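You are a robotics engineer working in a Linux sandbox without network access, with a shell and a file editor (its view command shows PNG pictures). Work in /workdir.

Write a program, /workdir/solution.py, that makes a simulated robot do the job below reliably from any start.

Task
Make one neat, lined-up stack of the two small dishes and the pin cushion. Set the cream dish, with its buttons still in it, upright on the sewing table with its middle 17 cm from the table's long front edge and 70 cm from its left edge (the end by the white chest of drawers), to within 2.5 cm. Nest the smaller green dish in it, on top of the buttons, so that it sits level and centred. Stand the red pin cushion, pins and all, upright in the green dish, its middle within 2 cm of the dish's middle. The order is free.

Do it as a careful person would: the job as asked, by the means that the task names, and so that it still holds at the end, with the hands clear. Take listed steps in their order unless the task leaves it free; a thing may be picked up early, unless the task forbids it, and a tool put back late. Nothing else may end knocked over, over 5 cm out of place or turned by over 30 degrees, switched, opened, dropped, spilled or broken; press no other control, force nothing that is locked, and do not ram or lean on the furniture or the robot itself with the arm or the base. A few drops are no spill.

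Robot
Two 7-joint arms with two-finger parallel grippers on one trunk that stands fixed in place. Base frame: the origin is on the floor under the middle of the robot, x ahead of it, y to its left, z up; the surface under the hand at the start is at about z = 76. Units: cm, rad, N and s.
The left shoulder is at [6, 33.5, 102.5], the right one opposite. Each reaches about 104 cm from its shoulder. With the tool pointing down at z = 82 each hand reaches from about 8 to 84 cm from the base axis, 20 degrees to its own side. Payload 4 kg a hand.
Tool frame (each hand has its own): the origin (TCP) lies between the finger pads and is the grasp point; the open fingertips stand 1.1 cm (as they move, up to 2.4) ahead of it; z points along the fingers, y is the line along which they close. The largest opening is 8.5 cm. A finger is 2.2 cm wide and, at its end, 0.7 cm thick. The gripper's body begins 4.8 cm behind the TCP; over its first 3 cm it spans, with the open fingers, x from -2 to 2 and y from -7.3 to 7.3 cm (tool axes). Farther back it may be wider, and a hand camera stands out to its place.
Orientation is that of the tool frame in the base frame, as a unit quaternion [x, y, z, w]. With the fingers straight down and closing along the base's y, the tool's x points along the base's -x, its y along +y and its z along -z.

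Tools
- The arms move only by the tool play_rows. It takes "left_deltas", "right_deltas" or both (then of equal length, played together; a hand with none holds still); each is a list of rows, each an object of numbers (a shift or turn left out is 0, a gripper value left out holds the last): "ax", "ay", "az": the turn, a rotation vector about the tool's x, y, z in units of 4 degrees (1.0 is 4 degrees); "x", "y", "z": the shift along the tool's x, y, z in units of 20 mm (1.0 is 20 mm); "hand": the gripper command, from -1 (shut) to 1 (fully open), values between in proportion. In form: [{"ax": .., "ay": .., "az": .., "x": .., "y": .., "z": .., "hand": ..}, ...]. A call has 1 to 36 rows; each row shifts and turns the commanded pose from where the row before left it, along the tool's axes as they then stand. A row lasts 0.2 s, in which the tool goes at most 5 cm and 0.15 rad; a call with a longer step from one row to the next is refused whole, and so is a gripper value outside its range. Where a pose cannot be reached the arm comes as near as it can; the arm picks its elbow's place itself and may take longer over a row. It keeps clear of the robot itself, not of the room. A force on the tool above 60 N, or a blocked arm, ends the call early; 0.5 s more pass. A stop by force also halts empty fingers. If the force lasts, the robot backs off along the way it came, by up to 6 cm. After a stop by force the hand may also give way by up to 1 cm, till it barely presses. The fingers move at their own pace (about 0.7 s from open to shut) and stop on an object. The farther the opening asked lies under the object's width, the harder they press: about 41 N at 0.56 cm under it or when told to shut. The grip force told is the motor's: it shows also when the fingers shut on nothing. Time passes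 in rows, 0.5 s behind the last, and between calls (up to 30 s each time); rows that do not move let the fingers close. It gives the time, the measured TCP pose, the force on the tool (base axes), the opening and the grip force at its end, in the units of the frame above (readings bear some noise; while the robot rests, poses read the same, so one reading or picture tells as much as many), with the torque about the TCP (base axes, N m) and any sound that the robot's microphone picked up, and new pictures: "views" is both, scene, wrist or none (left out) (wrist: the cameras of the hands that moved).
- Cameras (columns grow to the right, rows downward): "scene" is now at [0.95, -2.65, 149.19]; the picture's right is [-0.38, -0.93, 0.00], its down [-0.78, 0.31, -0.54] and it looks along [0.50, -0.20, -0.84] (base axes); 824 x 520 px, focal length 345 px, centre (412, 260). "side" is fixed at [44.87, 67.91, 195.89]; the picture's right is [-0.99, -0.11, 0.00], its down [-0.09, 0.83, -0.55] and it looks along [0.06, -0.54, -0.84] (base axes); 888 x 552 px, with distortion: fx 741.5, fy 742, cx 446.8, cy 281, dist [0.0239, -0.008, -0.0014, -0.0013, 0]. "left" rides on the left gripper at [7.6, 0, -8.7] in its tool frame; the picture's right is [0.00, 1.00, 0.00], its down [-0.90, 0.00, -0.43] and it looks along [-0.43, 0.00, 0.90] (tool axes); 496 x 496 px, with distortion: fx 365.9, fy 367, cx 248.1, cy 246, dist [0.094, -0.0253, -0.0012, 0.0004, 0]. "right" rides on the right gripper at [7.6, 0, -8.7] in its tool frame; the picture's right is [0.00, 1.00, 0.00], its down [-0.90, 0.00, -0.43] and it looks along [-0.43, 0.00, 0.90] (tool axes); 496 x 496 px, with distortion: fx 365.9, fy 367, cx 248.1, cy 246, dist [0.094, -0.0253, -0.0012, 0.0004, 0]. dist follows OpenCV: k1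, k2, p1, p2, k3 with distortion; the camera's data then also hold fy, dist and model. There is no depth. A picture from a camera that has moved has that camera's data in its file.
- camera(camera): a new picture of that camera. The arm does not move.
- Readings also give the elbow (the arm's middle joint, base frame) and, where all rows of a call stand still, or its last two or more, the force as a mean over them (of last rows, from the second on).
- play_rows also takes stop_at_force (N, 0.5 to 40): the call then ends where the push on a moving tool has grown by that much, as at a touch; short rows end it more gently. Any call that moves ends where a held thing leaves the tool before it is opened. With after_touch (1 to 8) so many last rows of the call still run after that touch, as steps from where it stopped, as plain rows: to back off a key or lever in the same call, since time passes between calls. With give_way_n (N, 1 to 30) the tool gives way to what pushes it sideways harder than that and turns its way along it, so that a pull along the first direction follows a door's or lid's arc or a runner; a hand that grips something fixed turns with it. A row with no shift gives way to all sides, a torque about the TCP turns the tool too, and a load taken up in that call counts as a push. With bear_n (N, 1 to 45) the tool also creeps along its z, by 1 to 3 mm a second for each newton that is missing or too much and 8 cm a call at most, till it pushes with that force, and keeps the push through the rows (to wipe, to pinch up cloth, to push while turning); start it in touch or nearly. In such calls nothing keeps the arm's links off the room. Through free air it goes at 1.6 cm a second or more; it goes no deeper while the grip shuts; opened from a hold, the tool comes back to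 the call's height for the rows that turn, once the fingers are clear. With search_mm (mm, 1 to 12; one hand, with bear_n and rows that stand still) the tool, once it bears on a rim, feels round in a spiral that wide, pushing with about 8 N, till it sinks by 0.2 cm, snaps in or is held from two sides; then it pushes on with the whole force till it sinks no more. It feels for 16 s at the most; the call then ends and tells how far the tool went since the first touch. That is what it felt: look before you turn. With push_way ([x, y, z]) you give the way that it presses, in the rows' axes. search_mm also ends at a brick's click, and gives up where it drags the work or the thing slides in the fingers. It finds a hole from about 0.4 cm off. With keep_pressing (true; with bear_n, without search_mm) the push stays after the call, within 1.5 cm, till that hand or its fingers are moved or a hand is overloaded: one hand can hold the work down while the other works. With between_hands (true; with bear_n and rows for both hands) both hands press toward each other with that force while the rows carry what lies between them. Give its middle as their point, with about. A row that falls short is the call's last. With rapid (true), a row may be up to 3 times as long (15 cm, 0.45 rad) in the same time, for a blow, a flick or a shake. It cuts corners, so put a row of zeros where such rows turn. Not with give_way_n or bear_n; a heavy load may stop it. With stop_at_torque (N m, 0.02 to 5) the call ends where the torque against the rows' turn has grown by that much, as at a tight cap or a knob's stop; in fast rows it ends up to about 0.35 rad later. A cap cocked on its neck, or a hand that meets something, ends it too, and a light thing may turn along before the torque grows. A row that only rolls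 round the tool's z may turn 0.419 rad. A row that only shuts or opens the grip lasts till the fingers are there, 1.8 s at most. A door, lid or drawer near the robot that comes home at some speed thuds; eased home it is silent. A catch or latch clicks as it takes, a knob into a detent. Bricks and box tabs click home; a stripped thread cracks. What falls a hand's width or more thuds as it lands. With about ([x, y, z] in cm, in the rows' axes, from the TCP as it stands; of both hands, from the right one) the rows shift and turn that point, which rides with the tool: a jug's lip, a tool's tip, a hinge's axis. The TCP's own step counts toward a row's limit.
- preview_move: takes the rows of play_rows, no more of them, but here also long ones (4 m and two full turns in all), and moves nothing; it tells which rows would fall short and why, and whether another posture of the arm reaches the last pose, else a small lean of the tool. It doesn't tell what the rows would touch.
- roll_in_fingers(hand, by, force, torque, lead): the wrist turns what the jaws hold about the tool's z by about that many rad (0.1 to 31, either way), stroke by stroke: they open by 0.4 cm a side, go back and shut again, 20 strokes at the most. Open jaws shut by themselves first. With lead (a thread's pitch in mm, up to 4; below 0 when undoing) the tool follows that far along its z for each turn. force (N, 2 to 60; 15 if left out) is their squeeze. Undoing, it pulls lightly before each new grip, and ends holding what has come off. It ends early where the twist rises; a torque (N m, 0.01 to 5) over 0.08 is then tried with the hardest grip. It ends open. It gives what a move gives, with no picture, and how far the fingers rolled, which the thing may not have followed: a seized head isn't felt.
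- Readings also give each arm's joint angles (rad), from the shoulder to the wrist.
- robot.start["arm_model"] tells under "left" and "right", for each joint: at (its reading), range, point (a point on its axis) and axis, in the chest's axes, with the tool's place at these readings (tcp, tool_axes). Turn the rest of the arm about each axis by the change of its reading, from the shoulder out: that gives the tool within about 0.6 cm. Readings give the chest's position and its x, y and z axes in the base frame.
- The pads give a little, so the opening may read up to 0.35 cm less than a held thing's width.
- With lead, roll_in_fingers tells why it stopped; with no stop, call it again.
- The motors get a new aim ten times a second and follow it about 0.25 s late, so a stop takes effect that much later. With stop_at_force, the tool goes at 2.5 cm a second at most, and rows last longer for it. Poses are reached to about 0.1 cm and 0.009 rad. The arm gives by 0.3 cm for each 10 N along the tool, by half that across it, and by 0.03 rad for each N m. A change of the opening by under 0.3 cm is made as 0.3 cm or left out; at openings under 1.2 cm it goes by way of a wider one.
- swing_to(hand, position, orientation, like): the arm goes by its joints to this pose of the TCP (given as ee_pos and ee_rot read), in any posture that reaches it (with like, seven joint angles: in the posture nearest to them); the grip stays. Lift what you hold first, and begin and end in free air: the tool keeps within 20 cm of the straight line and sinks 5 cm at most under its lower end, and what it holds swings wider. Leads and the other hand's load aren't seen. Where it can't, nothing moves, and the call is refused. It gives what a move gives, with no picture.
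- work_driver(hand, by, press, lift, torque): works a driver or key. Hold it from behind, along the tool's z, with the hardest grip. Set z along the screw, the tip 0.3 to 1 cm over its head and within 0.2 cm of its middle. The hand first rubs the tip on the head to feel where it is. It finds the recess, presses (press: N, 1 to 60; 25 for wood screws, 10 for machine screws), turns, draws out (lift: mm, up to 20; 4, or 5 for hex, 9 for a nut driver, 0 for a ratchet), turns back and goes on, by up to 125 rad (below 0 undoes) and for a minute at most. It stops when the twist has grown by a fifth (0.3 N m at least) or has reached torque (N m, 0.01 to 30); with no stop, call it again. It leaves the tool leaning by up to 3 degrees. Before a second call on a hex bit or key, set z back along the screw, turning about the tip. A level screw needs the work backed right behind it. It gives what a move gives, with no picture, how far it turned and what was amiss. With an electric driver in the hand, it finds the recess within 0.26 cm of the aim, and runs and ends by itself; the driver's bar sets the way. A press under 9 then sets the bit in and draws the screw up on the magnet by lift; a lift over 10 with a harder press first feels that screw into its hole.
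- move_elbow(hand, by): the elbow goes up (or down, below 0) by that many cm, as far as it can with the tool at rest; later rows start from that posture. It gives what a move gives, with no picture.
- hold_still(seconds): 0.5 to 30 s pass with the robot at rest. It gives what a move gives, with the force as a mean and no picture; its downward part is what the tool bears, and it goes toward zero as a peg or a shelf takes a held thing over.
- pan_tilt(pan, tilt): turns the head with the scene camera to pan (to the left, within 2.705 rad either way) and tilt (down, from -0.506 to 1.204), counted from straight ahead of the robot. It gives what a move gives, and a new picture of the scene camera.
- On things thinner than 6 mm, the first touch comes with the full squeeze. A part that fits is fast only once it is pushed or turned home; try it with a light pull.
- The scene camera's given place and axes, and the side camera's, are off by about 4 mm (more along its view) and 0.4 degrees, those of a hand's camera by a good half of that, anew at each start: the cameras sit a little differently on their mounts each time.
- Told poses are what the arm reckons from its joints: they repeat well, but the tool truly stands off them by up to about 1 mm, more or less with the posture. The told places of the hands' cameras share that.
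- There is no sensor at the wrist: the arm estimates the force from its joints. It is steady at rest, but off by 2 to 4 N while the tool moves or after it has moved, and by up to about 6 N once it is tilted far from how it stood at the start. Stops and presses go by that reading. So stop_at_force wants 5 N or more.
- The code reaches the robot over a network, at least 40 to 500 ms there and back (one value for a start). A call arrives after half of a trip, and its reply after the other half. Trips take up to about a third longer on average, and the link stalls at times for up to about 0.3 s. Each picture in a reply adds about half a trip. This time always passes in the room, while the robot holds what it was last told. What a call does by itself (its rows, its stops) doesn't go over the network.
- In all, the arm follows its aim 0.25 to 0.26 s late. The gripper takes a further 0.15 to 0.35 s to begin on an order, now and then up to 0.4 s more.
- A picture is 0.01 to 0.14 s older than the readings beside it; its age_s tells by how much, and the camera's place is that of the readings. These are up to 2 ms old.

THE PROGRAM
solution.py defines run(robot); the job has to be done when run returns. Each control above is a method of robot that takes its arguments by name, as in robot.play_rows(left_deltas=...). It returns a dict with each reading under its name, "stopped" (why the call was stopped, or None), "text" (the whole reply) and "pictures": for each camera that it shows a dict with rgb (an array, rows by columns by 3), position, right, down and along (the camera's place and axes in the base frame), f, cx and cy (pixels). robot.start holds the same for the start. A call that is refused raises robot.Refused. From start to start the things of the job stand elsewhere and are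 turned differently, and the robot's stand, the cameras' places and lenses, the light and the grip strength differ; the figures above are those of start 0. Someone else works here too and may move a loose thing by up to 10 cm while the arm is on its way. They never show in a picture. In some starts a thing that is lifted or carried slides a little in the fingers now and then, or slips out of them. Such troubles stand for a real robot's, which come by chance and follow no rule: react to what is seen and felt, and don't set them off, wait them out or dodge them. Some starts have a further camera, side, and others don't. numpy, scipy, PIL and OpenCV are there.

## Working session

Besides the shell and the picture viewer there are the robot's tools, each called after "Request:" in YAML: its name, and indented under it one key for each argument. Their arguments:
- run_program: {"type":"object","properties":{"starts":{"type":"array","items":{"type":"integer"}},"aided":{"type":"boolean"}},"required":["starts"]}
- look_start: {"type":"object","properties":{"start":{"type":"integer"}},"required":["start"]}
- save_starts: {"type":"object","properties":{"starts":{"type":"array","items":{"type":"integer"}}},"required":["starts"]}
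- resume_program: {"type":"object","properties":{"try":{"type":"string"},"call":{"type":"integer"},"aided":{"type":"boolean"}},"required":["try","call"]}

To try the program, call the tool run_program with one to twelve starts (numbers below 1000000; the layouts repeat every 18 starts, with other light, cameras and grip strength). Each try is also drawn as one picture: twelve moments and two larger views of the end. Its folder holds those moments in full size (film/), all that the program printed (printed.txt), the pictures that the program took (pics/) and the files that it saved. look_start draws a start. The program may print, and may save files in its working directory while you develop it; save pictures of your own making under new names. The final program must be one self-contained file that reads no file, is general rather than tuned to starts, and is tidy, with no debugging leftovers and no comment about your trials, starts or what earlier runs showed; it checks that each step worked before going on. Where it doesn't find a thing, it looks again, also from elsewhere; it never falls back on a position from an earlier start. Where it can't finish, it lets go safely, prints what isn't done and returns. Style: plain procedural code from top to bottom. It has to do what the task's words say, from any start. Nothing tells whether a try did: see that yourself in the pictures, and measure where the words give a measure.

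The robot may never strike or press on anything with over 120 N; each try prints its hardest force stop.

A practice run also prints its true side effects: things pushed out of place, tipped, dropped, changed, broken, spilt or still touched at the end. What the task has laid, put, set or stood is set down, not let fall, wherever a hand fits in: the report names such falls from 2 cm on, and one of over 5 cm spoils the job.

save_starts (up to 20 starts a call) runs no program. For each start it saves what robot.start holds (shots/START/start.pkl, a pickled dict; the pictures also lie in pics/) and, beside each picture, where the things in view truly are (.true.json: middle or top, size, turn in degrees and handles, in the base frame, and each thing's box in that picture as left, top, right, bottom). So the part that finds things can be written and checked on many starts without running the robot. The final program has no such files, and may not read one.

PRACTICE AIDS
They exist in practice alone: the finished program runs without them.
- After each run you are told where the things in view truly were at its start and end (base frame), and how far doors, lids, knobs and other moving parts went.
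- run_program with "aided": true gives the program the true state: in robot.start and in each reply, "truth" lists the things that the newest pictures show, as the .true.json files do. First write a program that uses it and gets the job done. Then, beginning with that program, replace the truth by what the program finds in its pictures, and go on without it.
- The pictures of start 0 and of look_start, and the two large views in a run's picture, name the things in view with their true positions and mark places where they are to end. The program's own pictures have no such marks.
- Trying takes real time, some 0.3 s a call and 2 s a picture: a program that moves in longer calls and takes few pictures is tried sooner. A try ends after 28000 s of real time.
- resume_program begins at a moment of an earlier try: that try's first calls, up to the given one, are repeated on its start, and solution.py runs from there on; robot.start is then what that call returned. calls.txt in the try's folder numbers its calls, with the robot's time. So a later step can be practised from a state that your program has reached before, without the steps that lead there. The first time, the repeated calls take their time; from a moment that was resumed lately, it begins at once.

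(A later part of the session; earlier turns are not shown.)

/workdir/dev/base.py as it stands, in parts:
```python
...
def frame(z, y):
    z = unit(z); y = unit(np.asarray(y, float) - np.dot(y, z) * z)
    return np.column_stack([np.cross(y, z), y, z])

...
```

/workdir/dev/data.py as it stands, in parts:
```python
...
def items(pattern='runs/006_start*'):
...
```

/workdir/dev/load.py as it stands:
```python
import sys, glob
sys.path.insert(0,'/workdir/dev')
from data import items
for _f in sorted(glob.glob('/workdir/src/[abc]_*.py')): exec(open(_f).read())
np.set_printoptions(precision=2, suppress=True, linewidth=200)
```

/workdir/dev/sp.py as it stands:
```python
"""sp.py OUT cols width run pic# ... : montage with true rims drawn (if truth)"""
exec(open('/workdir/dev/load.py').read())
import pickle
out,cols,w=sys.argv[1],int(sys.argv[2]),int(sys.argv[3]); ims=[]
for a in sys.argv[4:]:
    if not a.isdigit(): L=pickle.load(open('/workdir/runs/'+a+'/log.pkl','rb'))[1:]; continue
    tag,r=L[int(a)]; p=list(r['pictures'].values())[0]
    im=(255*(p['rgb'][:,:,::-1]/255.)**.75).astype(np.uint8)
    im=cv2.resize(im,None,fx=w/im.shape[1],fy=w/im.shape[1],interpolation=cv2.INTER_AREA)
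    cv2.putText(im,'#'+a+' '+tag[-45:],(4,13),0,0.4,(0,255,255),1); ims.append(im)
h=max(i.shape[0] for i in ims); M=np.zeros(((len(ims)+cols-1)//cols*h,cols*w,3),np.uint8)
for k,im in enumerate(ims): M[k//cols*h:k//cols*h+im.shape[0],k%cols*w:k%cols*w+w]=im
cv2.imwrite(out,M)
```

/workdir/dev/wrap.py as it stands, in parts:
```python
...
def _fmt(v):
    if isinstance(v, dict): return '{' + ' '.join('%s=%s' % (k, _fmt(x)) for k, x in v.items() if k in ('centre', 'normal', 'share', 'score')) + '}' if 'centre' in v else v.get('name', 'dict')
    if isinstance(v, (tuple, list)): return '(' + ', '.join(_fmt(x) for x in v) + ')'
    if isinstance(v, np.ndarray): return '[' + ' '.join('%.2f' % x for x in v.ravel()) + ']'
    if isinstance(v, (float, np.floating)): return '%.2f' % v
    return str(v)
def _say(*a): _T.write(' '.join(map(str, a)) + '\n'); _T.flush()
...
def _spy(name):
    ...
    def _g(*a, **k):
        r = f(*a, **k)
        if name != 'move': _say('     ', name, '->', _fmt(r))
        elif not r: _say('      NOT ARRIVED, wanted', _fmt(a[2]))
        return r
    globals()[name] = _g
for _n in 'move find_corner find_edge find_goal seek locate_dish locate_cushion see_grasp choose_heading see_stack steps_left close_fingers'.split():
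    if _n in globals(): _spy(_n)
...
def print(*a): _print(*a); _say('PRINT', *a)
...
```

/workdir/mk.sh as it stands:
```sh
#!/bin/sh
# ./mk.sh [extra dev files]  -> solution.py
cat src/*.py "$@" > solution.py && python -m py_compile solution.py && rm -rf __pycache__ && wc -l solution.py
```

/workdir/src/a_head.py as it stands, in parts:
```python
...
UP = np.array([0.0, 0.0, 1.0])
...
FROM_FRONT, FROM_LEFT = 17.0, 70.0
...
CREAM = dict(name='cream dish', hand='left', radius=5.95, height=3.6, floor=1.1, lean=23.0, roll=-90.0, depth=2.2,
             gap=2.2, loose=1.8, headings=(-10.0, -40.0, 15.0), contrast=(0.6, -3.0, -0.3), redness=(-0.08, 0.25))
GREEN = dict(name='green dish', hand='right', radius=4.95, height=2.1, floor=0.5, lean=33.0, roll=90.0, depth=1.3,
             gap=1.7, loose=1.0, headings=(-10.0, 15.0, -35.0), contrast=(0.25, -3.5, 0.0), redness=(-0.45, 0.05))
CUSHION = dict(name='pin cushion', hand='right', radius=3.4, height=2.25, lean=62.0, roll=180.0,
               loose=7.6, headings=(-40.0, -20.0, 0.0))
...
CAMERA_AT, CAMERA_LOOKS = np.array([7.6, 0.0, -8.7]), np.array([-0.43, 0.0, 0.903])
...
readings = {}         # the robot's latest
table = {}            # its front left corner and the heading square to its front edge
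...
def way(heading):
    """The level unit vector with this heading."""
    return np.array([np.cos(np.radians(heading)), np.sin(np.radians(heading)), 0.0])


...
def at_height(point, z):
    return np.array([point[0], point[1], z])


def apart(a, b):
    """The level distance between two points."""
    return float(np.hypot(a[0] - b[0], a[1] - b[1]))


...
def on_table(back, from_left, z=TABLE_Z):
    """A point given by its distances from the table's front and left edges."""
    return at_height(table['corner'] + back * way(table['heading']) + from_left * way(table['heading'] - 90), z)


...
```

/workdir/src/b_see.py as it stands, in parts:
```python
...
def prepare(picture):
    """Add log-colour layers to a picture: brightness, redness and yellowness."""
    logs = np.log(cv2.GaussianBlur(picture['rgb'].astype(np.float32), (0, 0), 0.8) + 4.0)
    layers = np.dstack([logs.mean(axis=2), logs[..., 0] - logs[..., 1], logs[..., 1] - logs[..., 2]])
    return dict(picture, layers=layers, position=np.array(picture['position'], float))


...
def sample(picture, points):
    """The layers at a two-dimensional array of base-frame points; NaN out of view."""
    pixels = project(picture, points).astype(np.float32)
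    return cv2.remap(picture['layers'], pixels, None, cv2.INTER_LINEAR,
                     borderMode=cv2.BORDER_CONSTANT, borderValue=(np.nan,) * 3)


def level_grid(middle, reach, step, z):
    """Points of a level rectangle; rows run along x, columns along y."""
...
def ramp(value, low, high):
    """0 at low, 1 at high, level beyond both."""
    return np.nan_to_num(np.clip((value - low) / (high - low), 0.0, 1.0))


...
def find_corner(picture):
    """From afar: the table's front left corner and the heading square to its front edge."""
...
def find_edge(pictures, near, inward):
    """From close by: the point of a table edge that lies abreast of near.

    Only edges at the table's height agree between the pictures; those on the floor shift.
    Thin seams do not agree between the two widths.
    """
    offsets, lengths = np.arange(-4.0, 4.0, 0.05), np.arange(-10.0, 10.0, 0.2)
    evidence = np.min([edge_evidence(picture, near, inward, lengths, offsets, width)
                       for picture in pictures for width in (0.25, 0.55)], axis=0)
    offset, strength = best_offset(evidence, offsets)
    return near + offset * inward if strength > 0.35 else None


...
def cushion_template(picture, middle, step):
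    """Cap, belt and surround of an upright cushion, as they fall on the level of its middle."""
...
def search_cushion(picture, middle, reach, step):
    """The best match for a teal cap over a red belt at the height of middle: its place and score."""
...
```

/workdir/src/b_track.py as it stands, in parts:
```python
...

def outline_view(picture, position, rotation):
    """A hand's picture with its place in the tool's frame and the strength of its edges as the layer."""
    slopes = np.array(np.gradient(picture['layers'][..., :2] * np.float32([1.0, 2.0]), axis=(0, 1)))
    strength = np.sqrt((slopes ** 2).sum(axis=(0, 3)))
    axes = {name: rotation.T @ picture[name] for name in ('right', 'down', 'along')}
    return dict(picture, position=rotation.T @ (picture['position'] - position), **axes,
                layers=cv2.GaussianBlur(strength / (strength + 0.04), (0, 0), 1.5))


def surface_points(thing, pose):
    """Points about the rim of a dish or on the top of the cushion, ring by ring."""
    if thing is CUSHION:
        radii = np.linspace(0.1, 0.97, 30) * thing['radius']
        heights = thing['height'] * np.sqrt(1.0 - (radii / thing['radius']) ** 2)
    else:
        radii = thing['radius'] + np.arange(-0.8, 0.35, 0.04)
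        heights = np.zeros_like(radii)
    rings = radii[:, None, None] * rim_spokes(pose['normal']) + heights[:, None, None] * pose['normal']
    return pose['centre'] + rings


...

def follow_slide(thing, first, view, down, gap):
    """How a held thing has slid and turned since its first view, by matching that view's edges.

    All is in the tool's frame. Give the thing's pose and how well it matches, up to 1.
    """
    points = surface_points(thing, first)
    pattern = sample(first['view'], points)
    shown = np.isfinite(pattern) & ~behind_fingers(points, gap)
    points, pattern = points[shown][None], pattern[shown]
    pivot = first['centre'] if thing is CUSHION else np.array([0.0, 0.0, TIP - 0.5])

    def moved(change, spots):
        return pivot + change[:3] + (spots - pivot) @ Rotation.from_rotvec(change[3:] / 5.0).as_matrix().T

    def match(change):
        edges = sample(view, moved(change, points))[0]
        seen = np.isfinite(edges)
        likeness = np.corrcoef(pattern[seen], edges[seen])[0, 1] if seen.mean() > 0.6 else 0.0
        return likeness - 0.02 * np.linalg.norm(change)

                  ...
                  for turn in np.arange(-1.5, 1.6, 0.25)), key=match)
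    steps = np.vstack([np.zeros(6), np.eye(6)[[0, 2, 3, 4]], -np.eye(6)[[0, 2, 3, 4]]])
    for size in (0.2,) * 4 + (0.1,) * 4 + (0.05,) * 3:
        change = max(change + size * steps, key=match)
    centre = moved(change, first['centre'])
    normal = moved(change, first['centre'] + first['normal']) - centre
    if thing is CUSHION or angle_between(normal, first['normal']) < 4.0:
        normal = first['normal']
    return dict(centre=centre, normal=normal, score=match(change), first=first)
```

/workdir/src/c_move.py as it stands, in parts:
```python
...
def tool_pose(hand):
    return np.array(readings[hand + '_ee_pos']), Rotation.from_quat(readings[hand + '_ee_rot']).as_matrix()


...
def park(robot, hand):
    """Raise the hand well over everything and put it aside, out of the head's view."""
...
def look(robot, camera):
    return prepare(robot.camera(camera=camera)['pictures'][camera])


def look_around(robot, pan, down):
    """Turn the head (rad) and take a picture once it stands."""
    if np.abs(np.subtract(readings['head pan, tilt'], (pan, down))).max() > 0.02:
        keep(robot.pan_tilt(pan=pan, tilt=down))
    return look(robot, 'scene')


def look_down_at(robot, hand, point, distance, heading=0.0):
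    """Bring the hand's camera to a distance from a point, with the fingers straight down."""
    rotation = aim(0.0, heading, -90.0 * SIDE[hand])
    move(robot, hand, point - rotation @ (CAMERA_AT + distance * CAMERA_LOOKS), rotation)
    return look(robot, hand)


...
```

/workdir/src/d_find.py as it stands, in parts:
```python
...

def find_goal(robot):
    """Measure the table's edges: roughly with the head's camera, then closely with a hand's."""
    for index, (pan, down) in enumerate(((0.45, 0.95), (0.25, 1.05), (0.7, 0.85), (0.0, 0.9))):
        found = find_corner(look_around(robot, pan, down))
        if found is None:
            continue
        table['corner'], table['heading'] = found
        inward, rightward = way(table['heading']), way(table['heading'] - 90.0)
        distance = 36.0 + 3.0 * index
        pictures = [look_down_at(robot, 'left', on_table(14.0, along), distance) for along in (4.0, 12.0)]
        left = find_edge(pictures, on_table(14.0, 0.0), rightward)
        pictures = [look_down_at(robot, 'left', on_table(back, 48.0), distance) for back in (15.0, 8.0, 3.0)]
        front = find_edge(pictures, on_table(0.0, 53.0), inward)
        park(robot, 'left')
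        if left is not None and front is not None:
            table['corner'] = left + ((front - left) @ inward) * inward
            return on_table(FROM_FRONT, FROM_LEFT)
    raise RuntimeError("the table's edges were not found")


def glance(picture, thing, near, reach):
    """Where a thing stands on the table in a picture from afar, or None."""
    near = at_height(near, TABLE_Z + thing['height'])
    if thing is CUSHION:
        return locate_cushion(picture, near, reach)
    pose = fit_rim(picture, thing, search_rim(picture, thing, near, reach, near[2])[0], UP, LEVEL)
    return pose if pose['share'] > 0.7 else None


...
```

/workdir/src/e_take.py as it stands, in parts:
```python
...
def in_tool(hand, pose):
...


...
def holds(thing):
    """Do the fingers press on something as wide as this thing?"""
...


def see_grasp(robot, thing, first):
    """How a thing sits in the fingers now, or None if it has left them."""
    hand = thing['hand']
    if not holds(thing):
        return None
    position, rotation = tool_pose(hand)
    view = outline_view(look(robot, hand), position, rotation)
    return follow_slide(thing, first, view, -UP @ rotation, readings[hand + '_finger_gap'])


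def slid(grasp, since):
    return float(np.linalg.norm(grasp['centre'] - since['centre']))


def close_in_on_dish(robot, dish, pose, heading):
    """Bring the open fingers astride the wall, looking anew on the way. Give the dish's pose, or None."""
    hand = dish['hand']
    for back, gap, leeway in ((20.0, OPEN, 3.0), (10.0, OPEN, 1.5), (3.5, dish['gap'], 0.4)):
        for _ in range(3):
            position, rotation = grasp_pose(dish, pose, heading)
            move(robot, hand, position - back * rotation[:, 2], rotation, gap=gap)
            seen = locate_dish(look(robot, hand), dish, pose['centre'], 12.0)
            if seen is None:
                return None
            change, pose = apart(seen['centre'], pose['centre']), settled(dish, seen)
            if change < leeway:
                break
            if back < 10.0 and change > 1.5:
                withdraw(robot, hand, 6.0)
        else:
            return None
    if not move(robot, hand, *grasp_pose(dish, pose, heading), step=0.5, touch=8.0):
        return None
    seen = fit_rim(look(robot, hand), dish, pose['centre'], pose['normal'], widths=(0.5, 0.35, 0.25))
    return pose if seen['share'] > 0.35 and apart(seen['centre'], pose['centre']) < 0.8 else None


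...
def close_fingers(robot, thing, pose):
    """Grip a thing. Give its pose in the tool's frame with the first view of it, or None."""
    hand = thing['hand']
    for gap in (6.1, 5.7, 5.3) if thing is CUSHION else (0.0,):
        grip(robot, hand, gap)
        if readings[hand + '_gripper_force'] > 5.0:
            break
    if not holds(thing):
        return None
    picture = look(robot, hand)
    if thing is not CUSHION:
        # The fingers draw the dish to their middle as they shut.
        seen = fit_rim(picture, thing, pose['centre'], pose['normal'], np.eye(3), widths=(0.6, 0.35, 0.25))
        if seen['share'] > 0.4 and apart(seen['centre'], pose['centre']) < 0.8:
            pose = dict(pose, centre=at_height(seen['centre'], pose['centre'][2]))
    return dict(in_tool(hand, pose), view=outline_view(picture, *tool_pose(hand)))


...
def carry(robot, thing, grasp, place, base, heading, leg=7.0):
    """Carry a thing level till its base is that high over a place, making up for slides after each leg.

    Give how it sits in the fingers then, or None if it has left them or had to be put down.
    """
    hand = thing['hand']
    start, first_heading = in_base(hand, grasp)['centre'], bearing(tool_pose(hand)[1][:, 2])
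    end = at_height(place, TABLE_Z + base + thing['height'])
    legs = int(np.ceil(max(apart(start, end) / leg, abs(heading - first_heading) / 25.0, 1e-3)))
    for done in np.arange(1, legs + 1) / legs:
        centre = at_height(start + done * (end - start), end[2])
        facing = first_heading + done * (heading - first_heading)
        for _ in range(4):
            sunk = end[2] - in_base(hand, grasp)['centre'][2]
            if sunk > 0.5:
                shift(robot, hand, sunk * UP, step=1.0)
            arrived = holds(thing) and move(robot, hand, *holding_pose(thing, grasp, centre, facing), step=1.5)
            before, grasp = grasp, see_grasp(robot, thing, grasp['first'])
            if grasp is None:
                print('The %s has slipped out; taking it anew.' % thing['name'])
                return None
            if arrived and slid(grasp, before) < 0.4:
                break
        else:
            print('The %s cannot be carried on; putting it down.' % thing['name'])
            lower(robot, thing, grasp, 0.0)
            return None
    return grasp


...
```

View /workdir/v/a.png

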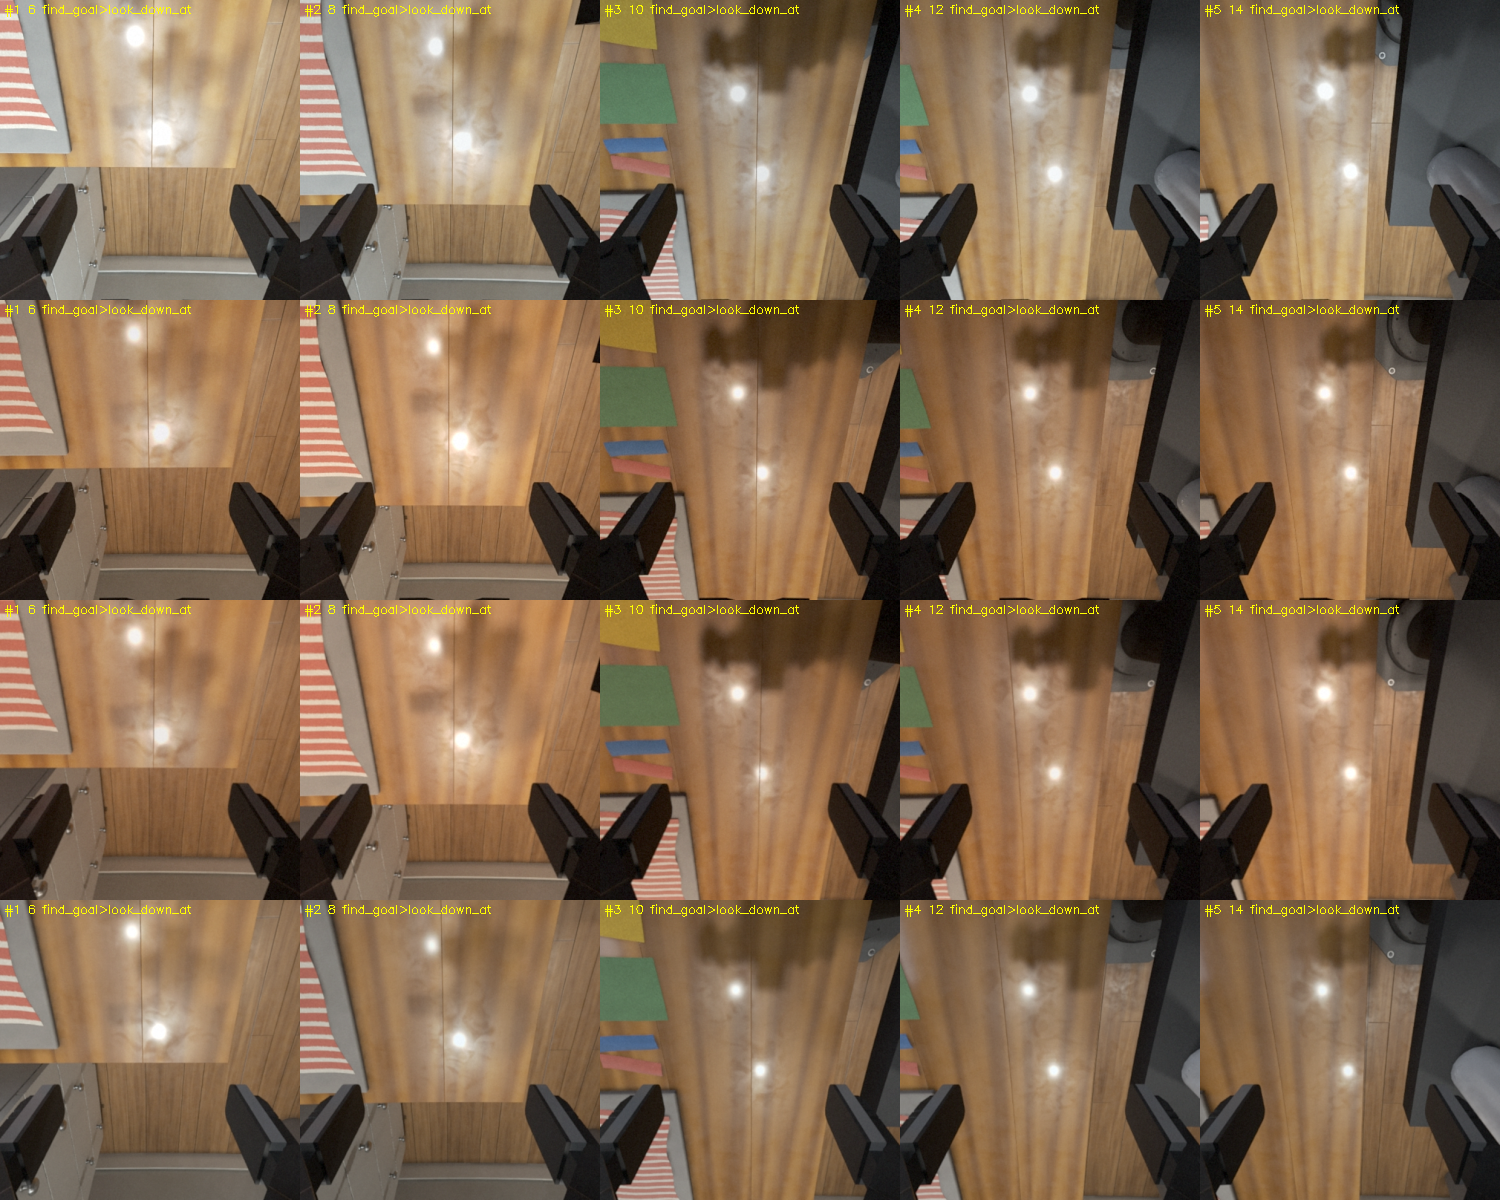

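```bash
cd /workdir; python - <<'E'
s=open('src/d_find.py').read()
i=s.index('def find_goal'); j=s.index('def glance')
s=s[:i]+'''def refine_edge(robot, near, inward, spots):
    """Correct the table's corner by close pictures of one edge, taken looking at these spots."""
    for distance in (36.0, 43.0):
        offset = find_edge([look_down_at(robot, 'left', spot, distance) for spot in spots], near, inward)
        if offset is not None:
            table['corner'] = table['corner'] + offset * inward
            return
    print("An edge of the table is faint from close by; going by the head's picture of it.")


def find_goal(robot):
    """Measure the table's edges: roughly with the head's camera, then closely with a hand's."""
    for pan, down in ((0.45, 0.95), (0.25, 1.05), (0.7, 0.85), (0.0, 0.9)):
        found = find_corner(look_around(robot, pan, down))
        if found is not None:
            break
    else:
        raise RuntimeError("the table's edges were not found")
    table['corner'], table['heading'] = found
    inward, rightward = way(table['heading']), way(table['heading'] - 90.0)
    refine_edge(robot, on_table(14.0, 0.0), rightward, [on_table(14.0, along) for along in (4.0, 12.0)])
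    # The floor is wooden too: the front edge shows best against the robot's own grey foot.
    middle = -table['corner'] @ rightward
    refine_edge(robot, on_table(0.0, middle), inward, [on_table(back, middle - 13.0) for back in (15.0, 8.0)])
    park(robot, 'left')
    return on_table(FROM_FRONT, FROM_LEFT)


'''+s[j:]
open('src/d_find.py','w').write(s)
s=open('src/b_see.py').read()
s=s.replace('''From close by: the point of a table edge that lies abreast of near.''','''From close by: how far inward of near a table edge lies, or None.''')
s=s.replace("np.arange(-4.0, 4.0, 0.05), np.arange(-10.0, 10.0, 0.2)","np.arange(-3.5, 3.5, 0.05), np.arange(-6.0, 6.0, 0.2)")
s=s.replace("return near + offset * inward if strength > 0.35 else None","return offset if strength > 0.35 else None")
open('src/b_see.py','w').write(s)
s=open('dev/wrap.py').read()
s=s.replace("'move find_corner","'move best_offset find_corner").replace("if name != 'move': _say","if name == 'best_offset':\n            if len(a[1]) == 140: _say('      best_offset', _fmt(r))\n        elif name != 'move': _say")
open('dev/wrap.py','w').write(s)
E
./mk.sh dev/wrap.py; cat > dev/tr.sh <<'E'
#!/bin/sh
# tr.sh RUN from to : compact trace
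sed -e 's/T:button dish/C/; s/T:pin dish/G/; s/T:pin cushion/P/; s/ q \[[^]]*\]//; s/set_cream_dish/cream/; s/nest_green_dish/green/; s/stand_cushion/cush/; s/close_in_on_//; s/normal=\[0.00 0.00 1.00\]//g; s/centre=//g; s/normal=/n/g' runs/$1/trace.txt | tr -s ' ' | awk -v a=$2 -v b=$3 '{ if ($1 ~ /^[0-9]+$/) n=$1; if (n>=a && n<=b) print }' | cut -c1-${4:-190}
E
chmod +x dev/tr.sh; grep -n "PRINT" runs/009_start1[03]/trace.txt; grep -B45 "PRINT The green" runs/009_start10/trace.txt | head -1 | cut -c1-20; grep -B22 "PRINT The pin" runs/009_start13/trace.txt | head -2| cut -c1-20
```

```text
1005 solution.py
runs/009_start10/trace.txt:143:PRINT The green dish cannot be carried on; putting it down.
runs/009_start10/trace.txt:288:PRINT Done: the cream dish is 0.3 cm from its place, the green dish 0.1 cm and the cushion 0.3 cm off centre.
runs/009_start13/trace.txt:176:PRINT The pin cushion is not where it was; looking for it again.
runs/009_start13/trace.txt:276:PRINT Done: the cream dish is 0.3 cm from its place, the green dish 0.2 cm and the cushion 0.4 cm off centre.
68 pic#28 right T:bu
      see_stack -> (
109 160.4 survey>par
```

```bash
cd /workdir; dev/tr.sh 009_start10 68 100 | sed 's/C \[[^G]*G/G/; s/ P \[.*//'; echo; dev/tr.sh 009_start13 111 125| sed 's/C \[[^P]*P/P/'
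```

```text
68 pic#28 right G [75.8, -20.0, 77.1] t0
 locate_dish -> {[75.74 -19.95 78.26] n[-0.02 0.01 1.00] share=1.00}
69 89.5 green>take>dish r [64.95, -18.02, 87.39] F [0.7, 1.1, -0.2] gap 8.52 0.2 
70 pic#29 right G [75.8, -20.0, 77.1] t0
 locate_dish -> {[75.77 -19.95 78.27] n[-0.01 0.01 1.00] share=1.00}
71 91.5 green>take>dish r [68.48, -18.74, 81.99] F [0.6, 0.2, -0.7] gap 1.68 0.1 
72 pic#30 right G [76.2, -26.6, 77.1] t0
 locate_dish -> {[76.14 -26.44 78.27] n[-0.02 0.01 1.00] share=0.76}
73 94.4 green>take>dish r [65.35, -18.15, 86.96] F [0.2, -0.1, 0.5] gap 1.68 0.0 
74 95.7 green>take>dish r [68.76, -25.13, 81.94] F [-0.1, 1.1, -0.7] gap 1.68 0.0 
75 pic#31 right G [76.2, -26.6, 77.1] t0
 locate_dish -> {[76.13 -26.48 78.33] n[-0.01 0.01 1.00] share=0.86}
76 98.4 green>take>dish r [70.78, -25.58, 79.14] F [0.1, 1.1, 0.8] gap 1.68 0.0 
77 pic#32 right G [76.2, -26.6, 77.1] t0
78 99.8 green>take>close_fingers>grip r [70.79, -25.56, 79.18] F [0.1, 1.9, 0.7] gap 0.48 32.6 
79 pic#33 right G [76.2, -26.5, 77.1] t0
 close_fingers -> {[0.16 3.86 3.79] n[-0.00 0.54 -0.84]}
80 102.1 green>take r [70.85, -25.56, 81.73] F [0.5, -0.4, -1.6] gap 0.48 32.5 
81 pic#34 right G [76.2, -26.5, 79.7] t0
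 see_grasp -> {[0.16 3.86 3.79] n[-0.00 0.54 -0.84] score=0.91}
 choose_heading -> 85.00
82 104.1 green>bring_over_stack>carry r [65.45, -24.3, 81.85] F [1.0, 0.2, -1.4] gap 0.48 32.4 
83 pic#35 right G [70.8, -23.0, 79.7] t0
 see_grasp -> {[0.12 3.86 3.95] n[-0.00 0.54 -0.84] score=0.83}
84 106.1 green>bring_over_stack>carry r [60.93, -22.58, 81.87] F [1.4, 1.0, -1.2] gap 0.48 32.1 
85 pic#36 right G [65.3, -19.4, 79.8] t1
 see_grasp -> {[-0.03 3.86 3.90] n[-0.00 0.54 -0.84] score=0.66}
86 108.0 green>bring_over_stack>carry r [57.11, -20.55, 81.9] F [2.2, 0.6, -2.2] gap 0.48 32.1 
87 pic#37 right G [59.7, -15.8, 79.9] t1
 see_grasp -> {[0.12 3.76 3.39] n[-0.00 0.54 -0.84] score=0.74}
88 109.2 green>bring_over_stack>carry r [57.38, -20.22, 81.45] F [3.2, 1.5, -0.8] gap 0.48 32.3 
89 pic#38 right G [60.0, -15.5, 79.3] t0
 see_grasp -> {[0.14 3.76 3.39] n[-0.00 0.54 -0.84] score=0.76}
90 111.1 green>bring_over_stack>carry r [53.79, -17.27, 81.49] F [2.1, -0.4, -1.8] gap 0.48 32.3 
91 pic#39 right G [54.3, -11.9, 79.4] t0
 see_grasp -> {[0.10 3.86 3.95] n[-0.00 0.54 -0.84] score=0.78}
92 112.3 green>bring_over_stack>carry r [53.79, -17.72, 81.89] F [0.7, 0.8, -3.0] gap 0.48 32.9 
93 pic#40 right G [54.3, -12.3, 79.8] t0
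 see_grasp -> {[0.14 3.76 3.44] n[-0.00 0.54 -0.84] score=0.75}
94 113.5 green>bring_over_stack>carry r [53.87, -17.33, 81.53] F [1.2, -0.7, -0.8] gap 0.48 32.4 
95 pic#41 right G [54.3, -11.9, 79.4] t0
 see_grasp -> {[0.10 3.86 4.00] n[-0.00 0.54 -0.84] score=0.79}
96 114.7 green>bring_over_stack>carry r [53.83, -17.62, 81.96] F [1.7, 1.3, -0.7] gap 0.48 32.4 
97 pic#42 right G [54.3, -12.2, 79.9] t1
 see_grasp -> {[0.14 3.78 3.50] n[-0.00 0.54 -0.84] score=0.75}
PRINT The green dish cannot be carried on; putting it down.
98 117.6 green>bring_over_stack>carry>lower r [53.88, -17.61, 79.23] F [2.2, -0.2, 3.4] gap 0.48 32.4 
99 119.5 green>let_go>grip r [53.87, -17.61, 79.25] F [1.3, 1.8, -0.6] gap 1.0 0.1 
100 121.8 green>let_go>back_off r [53.72, -19.32, 81.53] F [1.4, 0.6, -0.8] gap 1.0 0.1 

111 pic#46 scene P [86.4, -18.5, 78.3] t0
112 pic#47 scene P [86.4, -18.5, 78.3] t0
 locate_cushion -> {[87.26 -18.29 78.25] score=0.50}
 seek -> {[87.26 -18.29 78.25] score=0.50}
 choose_heading -> -40.00
113 171.5 cush>take>cushion>swing r [51.98, -5.99, 102.96] F [-1.9, 1.0, 1.1] gap 8.47 0.0 
114 173.8 cush>take>cushion r [74.62, -7.67, 92.89] F [-1.3, 1.2, 0.0] gap 8.47 0.0 
115 pic#48 right P [86.4, -18.5, 78.3] t0
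 locate_cushion -> {[86.86 -18.39 78.25] score=0.49}
116 175.4 cush>take>cushion r [76.43, -9.56, 85.99] F [0.9, 0.0, -0.5] gap 8.47 0.1 
117 pic#49 right P [86.4, -18.5, 78.3] t0
 locate_cushion -> {[86.96 -18.54 78.25] score=0.51}
118 177.1 cush>take>cushion r [80.33, -13.1, 79.87] F [-0.4, -0.1, -0.6] gap 8.47 0.0 
119 pic#50 right P [86.4, -18.5, 78.3] t0
 locate_cushion -> {[86.96 -18.64 78.25] score=0.48}
120 178.6 cush>take>cushion r [81.83, -14.34, 78.96] F [-1.7, -1.2, -0.5] gap 8.47 0.0 
121 182.0 cush>take>cushion r [86.56, -18.23, 79.01] F [-2.1, 0.2, 0.2] gap 8.47 0.1 
122 pic#51 right P [86.4, -18.5, 78.3] t0
 locate_cushion -> None
PRINT The pin cushion is not where it was; looking for it again.
123 185.3 cush>take>back_off r [82.4, -14.76, 81.9] F [-1.0, 0.0, -0.8] gap 8.47 0.1 
124 186.4 cush>take>back_off r [80.34, -13.08, 83.24] F [0.0, -1.5, -0.9] gap 8.47 0.0 
125 188.1 cush>park r [80.33, -13.16, 99.88] F [-2.0, -1.3, 0.1] gap 8.47 0.0 
```

```bash
cd /workdir; grep -h "pic#" runs/009_start13/trace.txt | tail -1 | cut -c1-30;  grep -h "pic#" runs/009_start11/trace.txt | tail -1 | cut -c1-30; grep -h "pic#" runs/009_start10/trace.txt | tail -1 | cut -c1-30; python dev/sp.py v/a.png 4 375 009_start10 33 39 40 41 009_start13 50 51 76 009_start11 62; cat dev/t_track.py; cat dev/data.py
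```

```text
192 pic#80 right T:button dish
148 pic#63 right T:button dish
190 pic#80 right T:button dish
exec(open('/workdir/dev/load.py').read())
import time
def tool(p):
    z=np.array([-.4295,0,.9031]); d=np.array([-.9031,0,-.4295])
    R=np.column_stack([p['right'],p['down'],p['along']])@np.array([[0,1,0],d,z]); return p['position']-R@CAMERA_AT,R
first=None; last=None
for run,k,tag,cam,p,T,r in items(sys.argv[1] if len(sys.argv)>1 else 'runs/00[67]_start*'):
    if 'cream held' in tag or ('cream' in tag and 'see_grasp' in tag): th,name,dz=CREAM,'button dish',1.8
    elif 'green held' in tag or ('green' in tag and 'see_grasp' in tag): th,name,dz=GREEN,'pin dish',1.05
    elif tag in('cushion gripped','cushion held') or ('cushion' in tag and 'see_grasp' in tag): th,name,dz=CUSHION,'pin cushion',0
    else: first=None; continue
    t,R=tool(p); V=outline_view(prepare(p),t,R); c=R.T@(np.array(T[name]['centre'])+UP*dz-t)
    if first is None:
        first=dict(centre=c,normal=R.T@UP,view=V); print('\n',run[-6:],name[:8],end=': '); continue
    t0=time.time(); f=follow_slide(th,first,V,-R.T@UP,6.5 if th is CUSHION else .6)
    print('%.2f/%.2f(%.2f) e%.2f t%.0f/%d |'%(np.linalg.norm(f['centre']-first['centre']),np.linalg.norm(c-first['centre']),f['score'],np.linalg.norm(f['centre']-c),angle_between(R@f['normal'],UP),T[name]['tilt']),end=' ')
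print(time.time()-t0)
import pickle, glob, numpy as np
def items(pattern='runs/006_start*'):
    for d in sorted(glob.glob(pattern)):
        try: L=pickle.load(open(d+'/log.pkl','rb'))
        except Exception: continue
        for k,(tag,r) in enumerate(L):
            T={t['name']:t for t in r.get('truth',[])}
            for cam,p in r['pictures'].items():
                yield d[5:],k,tag,cam,p,T,r
```

View /workdir/v/a.png

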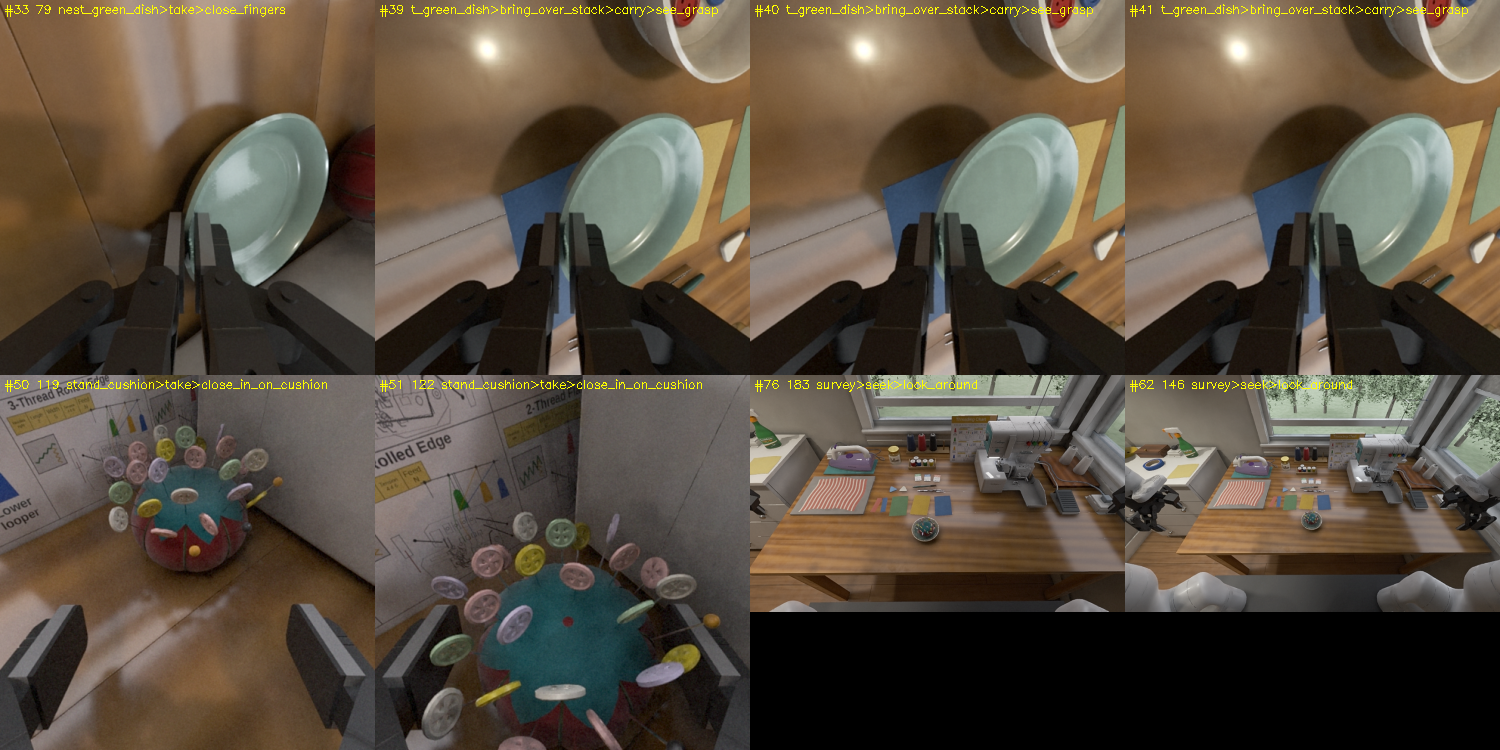

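```bash
cd /workdir; cat > dev/t_track.py <<'E'
exec(open('/workdir/dev/load.py').read())
import time
def tool(p):
    z=np.array([-.4295,0,.9031]); d=np.array([-.9031,0,-.4295])
    R=np.column_stack([p['right'],p['down'],p['along']])@np.array([[0,1,0],d,z]); return p['position']-R@CAMERA_AT,R
def seqs(pattern):
    cur=[]
    for run,k,tag,cam,p,T,r in items(pattern):
        if cam=='scene': continue
        trk='see_grasp' in tag or 'close_fingers' in tag
        if 'cream held' in tag or ('cream' in tag and trk): th,name,dz=CREAM,'button dish',1.8
        elif 'green held' in tag or ('green' in tag and trk): th,name,dz=GREEN,'pin dish',1.05
        elif tag in('cushion gripped','cushion held') or ('cushion' in tag and trk): th,name,dz=CUSHION,'pin cushion',0
        else:
            if cur: yield cur
            cur=[]; continue
        if name not in T: continue
        t,R=tool(p); cur.append(dict(run=run,k=k-1,th=th,p=p,t=t,R=R,c=R.T@(np.array(T[name]['centre'])+UP*dz-t),tilt=T[name]['tilt']))
    if cur: yield cur
if __name__=='__main__':
  E=[]
  for S in seqs(sys.argv[1] if len(sys.argv)>1 else 'runs/0*_start*'):
    s=S[0]; th=s['th']; first=dict(centre=s['c'],normal=s['R'].T@UP,view=outline_view(prepare(s['p']),s['t'],s['R'])); g=dict(first,first=first); out=''; worst=0
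    for s in S[1:]:
        g=follow_slide(th,g,outline_view(prepare(s['p']),s['t'],s['R']),-s['R'].T@UP,6.5 if th is CUSHION else .6)
        e=np.linalg.norm(g['centre']-s['c']); E.append(e); worst=max(worst,e,np.linalg.norm(s['c']-first['centre']))
        out+='%.1f/%.1f%s(%.2f%+.2f) '%(np.linalg.norm(g['centre']-first['centre']),np.linalg.norm(s['c']-first['centre']),'!' if e>.4 else '',g['score'],g.get('gain',0))
    if worst>.4: print(s['run'],th['name'][:5],out)
  print(len(E),np.percentile(E,[50,90,99,100]))
E
python - <<'E'
s=open('src/b_track.py').read()
s=s.replace("def follow_slide(thing, first, view, down, gap):","def follow_slide(thing, grasp, view, down, gap):")
s=s.replace("""    points = surface_points(thing, first)
""","""    first = grasp['first']
    points = surface_points(thing, first)
""")
s=s.replace("return dict(centre=centre, normal=normal, score=match(change), first=first)","return dict(centre=centre, normal=normal, score=match(change), first=first, gain=match(change)-match(np.zeros(6)))")
open('src/b_track.py','w').write(s)
E
time python dev/t_track.py
```

```text
006_start3 cream 3.3/5.2!(0.48+0.55) 
006_start3 green 3.3/6.6!(0.58+0.64) 
006_start7 cream 1.3/1.1(0.67+0.40) 1.3/1.0(0.59+0.44) 
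006_start7 green 1.0/5.4!(0.12+0.14) 
006_start7 pin c 0.0/0.0(0.95+0.00) 0.0/0.0(0.94+0.00) 0.0/0.2(0.95+0.00) 0.2/0.5(0.77+0.08) 0.2/0.4(0.77+0.07) 0.2/0.5!(0.78+0.07) 
007_start7 green 0.1/0.0(0.90+0.02) 0.2/0.1(0.76+0.23) 0.2/0.2(0.71+0.18) 0.2/0.4!(0.74+0.04) 0.2/0.3(0.75+0.07) 0.2/0.4(0.76+0.06) 
008_start7 green 0.1/0.1(0.93+0.00) 0.0/0.1(0.84+0.00) 0.1/0.2(0.75+0.01) 0.1/0.3(0.82+0.04) 0.0/0.3(0.80+0.00) 0.2/0.4!(0.54+0.18) 0.3/0.4!(0.54+0.19) 0.3/0.4!(0.68+0.25) 0.3/0.4!(0.65+0.23) 
008_start7 pin c 0.0/0.1(0.95+0.00) 0.0/0.1(0.96+0.00) 0.0/0.1(0.96+0.00) 0.0/0.1(0.95+0.00) 0.0/0.1(0.92+0.00) 0.3/0.3(0.71+0.06) 0.1/0.5!(0.73+0.00) 0.3/0.5!(0.71+0.05) 0.4/0.6!(0.69+0.07) 0.4/0.7!(0.57+0.05) 0.5/0.7!(0.57+0.07) 0.4/0.7!(0.60+0.08) 
009_start10 cream 0.3/0.2!(0.73+0.06) 0.0/0.1(0.78+0.02) 0.0/0.1(0.73+0.05) 0.1/0.1(0.69+0.07) 0.2/0.1(0.70+0.11) 0.2/0.1(0.61+0.06) 0.5/0.2(0.52+0.05) 0.2/0.2!(0.71+0.10) 0.2/0.1(0.57+0.07) 0.2/0.1(0.84+0.18) 0.1/0.1(0.76+0.22) 0.2/0.2(0.80+0.14) 
009_start13 green 0.0/0.1(0.90+0.00) 0.0/0.0(0.83+0.00) 0.1/0.1(0.82+0.02) 0.1/0.2(0.79+0.02) 0.0/0.1(0.79+0.01) 0.0/0.2(0.76+0.00) 0.1/0.1(0.69+0.01) 0.1/0.4!(0.70+0.02) 0.1/0.3!(0.73+0.38) 0.2/0.2(0.72+0.07) 0.1/0.2(0.65+0.03) 0.0/0.1(0.64+0.03) 
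211 [0.16 0.36 4.29 6.31]
real	0m23.377s
user	0m23.079s
sys	0m0.423s
```

```bash
cd /workdir; python - <<'E'
s=open('src/b_track.py').read()
i=s.index('def outline_view'); j=s.index('def surface_points')
s=s[:i]+'''def outlines(picture):
    """The strength of a picture's edges, 0 to 1."""
    slopes = np.array(np.gradient(picture['layers'][..., :2] * np.float32([1.0, 2.0]), axis=(0, 1)))
    strength = np.sqrt((slopes ** 2).sum(axis=(0, 3)))
    return cv2.GaussianBlur(strength / (strength + 0.04), (0, 0), 1.5)


def tool_view(picture, position, rotation):
    """A hand's picture with its place in the tool's frame and its outlines as the one layer."""
    axes = {name: rotation.T @ picture[name] for name in ('right', 'down', 'along')}
    return dict(picture, position=rotation.T @ (picture['position'] - position), layers=outlines(picture), **axes)


'''+s[j:]
s=s.replace('''def follow_slide(thing, grasp, view, down, gap):
    """How a held thing has slid and turned since its first view, by matching that view's edges.

    All is in the tool's frame. Give the thing's pose and how well it matches, up to 1.
    """
    first = grasp['first']
''','''def follow_slide(thing, first, picture, down, gap):
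    """The pose of a held thing in the tool's frame, found by matching the outlines of its first view."""
    view = dict(first['view'], layers=outlines(picture))
''')
s=s.replace(", score=match(change), first=first, gain=match(change)-match(np.zeros(6)))",", first=first)")
open('src/b_track.py','w').write(s)
s=open('src/e_take.py').read()
i=s.index('def see_grasp'); j=s.index('def close_in_on_dish')
s=s[:i]+'''def slid(grasp, since):
    return float(np.linalg.norm(grasp['centre'] - since['centre']))


def see_grasp(robot, thing, grasp):
    """How a thing sits in the fingers now: as before unless it has clearly slid, None if it has left them."""
    if not holds(thing):
        return None
    hand = thing['hand']
    down = -UP @ tool_pose(hand)[1]
    seen = follow_slide(thing, grasp['first'], look(robot, hand), down, readings[hand + '_finger_gap'])
    return seen if slid(seen, grasp) > 0.55 else grasp


'''+s[j:]
s=s.replace("    return dict(in_tool(hand, pose), view=outline_view(picture, *tool_pose(hand)))","    grasp = in_tool(hand, pose)\n    return dict(grasp, first=dict(grasp, view=tool_view(picture, *tool_pose(hand))))")
s=s.replace("see_grasp(robot, thing, grasp['first'])","see_grasp(robot, thing, grasp)").replace("if arrived and slid(grasp, before) < 0.4:","if arrived and grasp is before:")
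open('src/e_take.py','w').write(s)
s=open('dev/t_track.py').read()
s=s.replace("view=outline_view(","view=tool_view(").replace("follow_slide(th,g,outline_view(prepare(s['p']),s['t'],s['R'])","follow_slide(th,first,prepare(s['p'])").replace("g['score'],g.get('gain',0)","0,0")
open('dev/t_track.py','w').write(s)
s=open('dev/wrap.py').read()
s=s.replace("see_grasp choose","follow_slide choose")
open('dev/wrap.py','w').write(s)
E
cat > dev/t_cush2.py <<'E'
exec(open('/workdir/dev/load.py').read())
def parts(picture, middle, reach, step):
    grid = level_grid(middle, reach + 7.0, step, middle[2])
    layers = sample(picture, grid)
    red = np.float32(ramp(layers[..., 1], 0.3, 0.6) * ramp(layers[..., 1] - layers[..., 2], 0.1, 0.4))
    teal = np.float32(ramp(layers[..., 1], 0.1, -0.4))
    cap, belt, surround = cushion_template(picture, middle, step)
    m=lambda a,b: cv2.matchTemplate(a,b,cv2.TM_CCORR)
    n=len(cap)//2
    L=np.nan_to_num(layers)
    return grid[n:-n or None,n:-n or None], dict(cap=m(teal-red,cap),belt=m(red-teal,belt),out=m(red+teal,surround),outr=m(red,surround),redb=m(red,belt),capR=m(L[...,1].copy(),cap),capL=m(L[...,0].copy(),cap),surL=m(L[...,0].copy(),surround))
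for run,k,tag,cam,p,T,r in items('runs/0*_start*'):
    if cam!='right' or 'pin cushion' not in T: continue
    c=np.array(T['pin cushion']['centre']); kind=None
    if 'survey' in tag:
        kind='stack+' if c[2]>79.5 else ('stackG' if T['pin dish']['centre'][2]>77.8 else 'stack0')
        if kind!='stack+': c=at_height(T['button dish']['centre'],79.85)
    elif ('close_in_on_cushion' in tag or tag=='cushion gripped') and np.linalg.norm(p['position']-c)<13: kind='near  '
    if not kind: continue
    P=prepare(p); g,d=parts(P,c,0.0,0.1); f,s=search_cushion(P,c,2.0,0.1)
    print(kind,run,'%.2f e%.2f'%(s,apart(f,c)),' '.join('%s %.2f'%(a,b.ravel()[0]) for a,b in d.items()))
E
python dev/t_cush2.py | sort
```

```text
near   006_start1 0.34 e0.14 cap 0.72 belt 0.19 out 0.07 outr 0.02 redb 0.34 capR -0.54 capL 3.56 surL 3.17
near   006_start2 0.29 e0.10 cap 0.73 belt 0.17 out 0.09 outr 0.01 redb 0.33 capR -0.60 capL 3.42 surL 3.11
near   006_start3 0.37 e0.40 cap 0.68 belt 0.13 out 0.07 outr 0.04 redb 0.31 capR -0.49 capL 3.48 surL 3.26
near   006_start4 0.33 e0.10 cap 0.75 belt 0.20 out 0.09 outr 0.03 redb 0.38 capR -0.54 capL 3.77 surL 3.43
near   006_start6 0.34 e0.10 cap 0.72 belt 0.21 out 0.07 outr 0.02 redb 0.35 capR -0.54 capL 3.62 surL 3.29
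near   006_start7 0.28 e0.40 cap 0.73 belt 0.05 out 0.08 outr 0.02 redb 0.28 capR -0.53 capL 3.89 surL 3.58
near   008_start7 0.23 e0.50 cap 0.75 belt -0.06 out 0.08 outr 0.03 redb 0.26 capR -0.55 capL 3.91 surL 3.62
near   009_start10 0.14 e0.00 cap 0.76 belt 0.06 out 0.10 outr 0.01 redb 0.33 capR -0.63 capL 3.58 surL 2.89
near   009_start11 0.28 e0.45 cap 0.77 belt -0.03 out 0.09 outr 0.07 redb 0.29 capR -0.57 capL 3.64 surL 3.25
near   009_start13 0.08 e0.30 cap 0.77 belt -0.02 out 0.13 outr 0.04 redb 0.31 capR -0.62 capL 3.63 surL 2.95
near   009_start13 0.13 e0.30 cap 0.77 belt 0.01 out 0.14 outr 0.05 redb 0.33 capR -0.64 capL 3.51 surL 2.87
stack+ 008_start7 0.19 e0.22 cap 0.72 belt 0.17 out 0.30 outr 0.00 redb 0.33 capR -0.47 capL 4.02 surL 4.19
stack+ 009_start10 0.16 e0.20 cap 0.71 belt 0.17 out 0.33 outr 0.01 redb 0.31 capR -0.49 capL 3.93 surL 4.12
stack+ 009_start11 0.25 e0.80 cap 0.56 belt -0.02 out 0.36 outr 0.00 redb 0.18 capR -0.37 capL 3.87 surL 4.14
stack+ 009_start13 0.15 e0.20 cap 0.74 belt 0.15 out 0.32 outr 0.01 redb 0.31 capR -0.52 capL 3.87 surL 4.08
stack0 008_start7 0.01 e2.09 cap -0.01 belt 0.10 out 0.07 outr 0.03 redb 0.14 capR 0.17 capL 4.41 surL 4.78
stack0 009_start10 0.02 e2.12 cap -0.02 belt 0.14 out 0.04 outr 0.03 redb 0.15 capR 0.20 capL 4.48 surL 4.78
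stack0 009_start10 0.03 e2.15 cap -0.02 belt 0.14 out 0.04 outr 0.02 redb 0.16 capR 0.20 capL 4.46 surL 4.77
stack0 009_start11 0.02 e2.56 cap -0.07 belt 0.14 out 0.01 outr 0.00 redb 0.15 capR 0.25 capL 4.35 surL 4.80
stack0 009_start13 0.03 e2.24 cap -0.02 belt 0.13 out 0.04 outr 0.03 redb 0.15 capR 0.19 capL 4.37 surL 4.70
stackG 008_start7 -0.18 e2.83 cap 0.52 belt -0.54 out 0.49 outr 0.00 redb 0.00 capR -0.16 capL 4.83 surL 4.82
stackG 009_start10 -0.16 e2.83 cap 0.48 belt -0.50 out 0.47 outr 0.00 redb 0.00 capR -0.14 capL 4.82 surL 4.74
stackG 009_start11 -0.15 e2.83 cap 0.44 belt -0.44 out 0.47 outr 0.00 redb 0.00 capR -0.12 capL 4.82 surL 4.73
stackG 009_start13 -0.17 e2.83 cap 0.49 belt -0.50 out 0.46 outr -0.00 redb -0.00 capR -0.14 capL 4.70 surL 4.62
stackG 009_start13 -0.17 e2.83 cap 0.49 belt -0.50 out 0.47 outr 0.00 redb 0.00 capR -0.15 capL 4.71 surL 4.63
```

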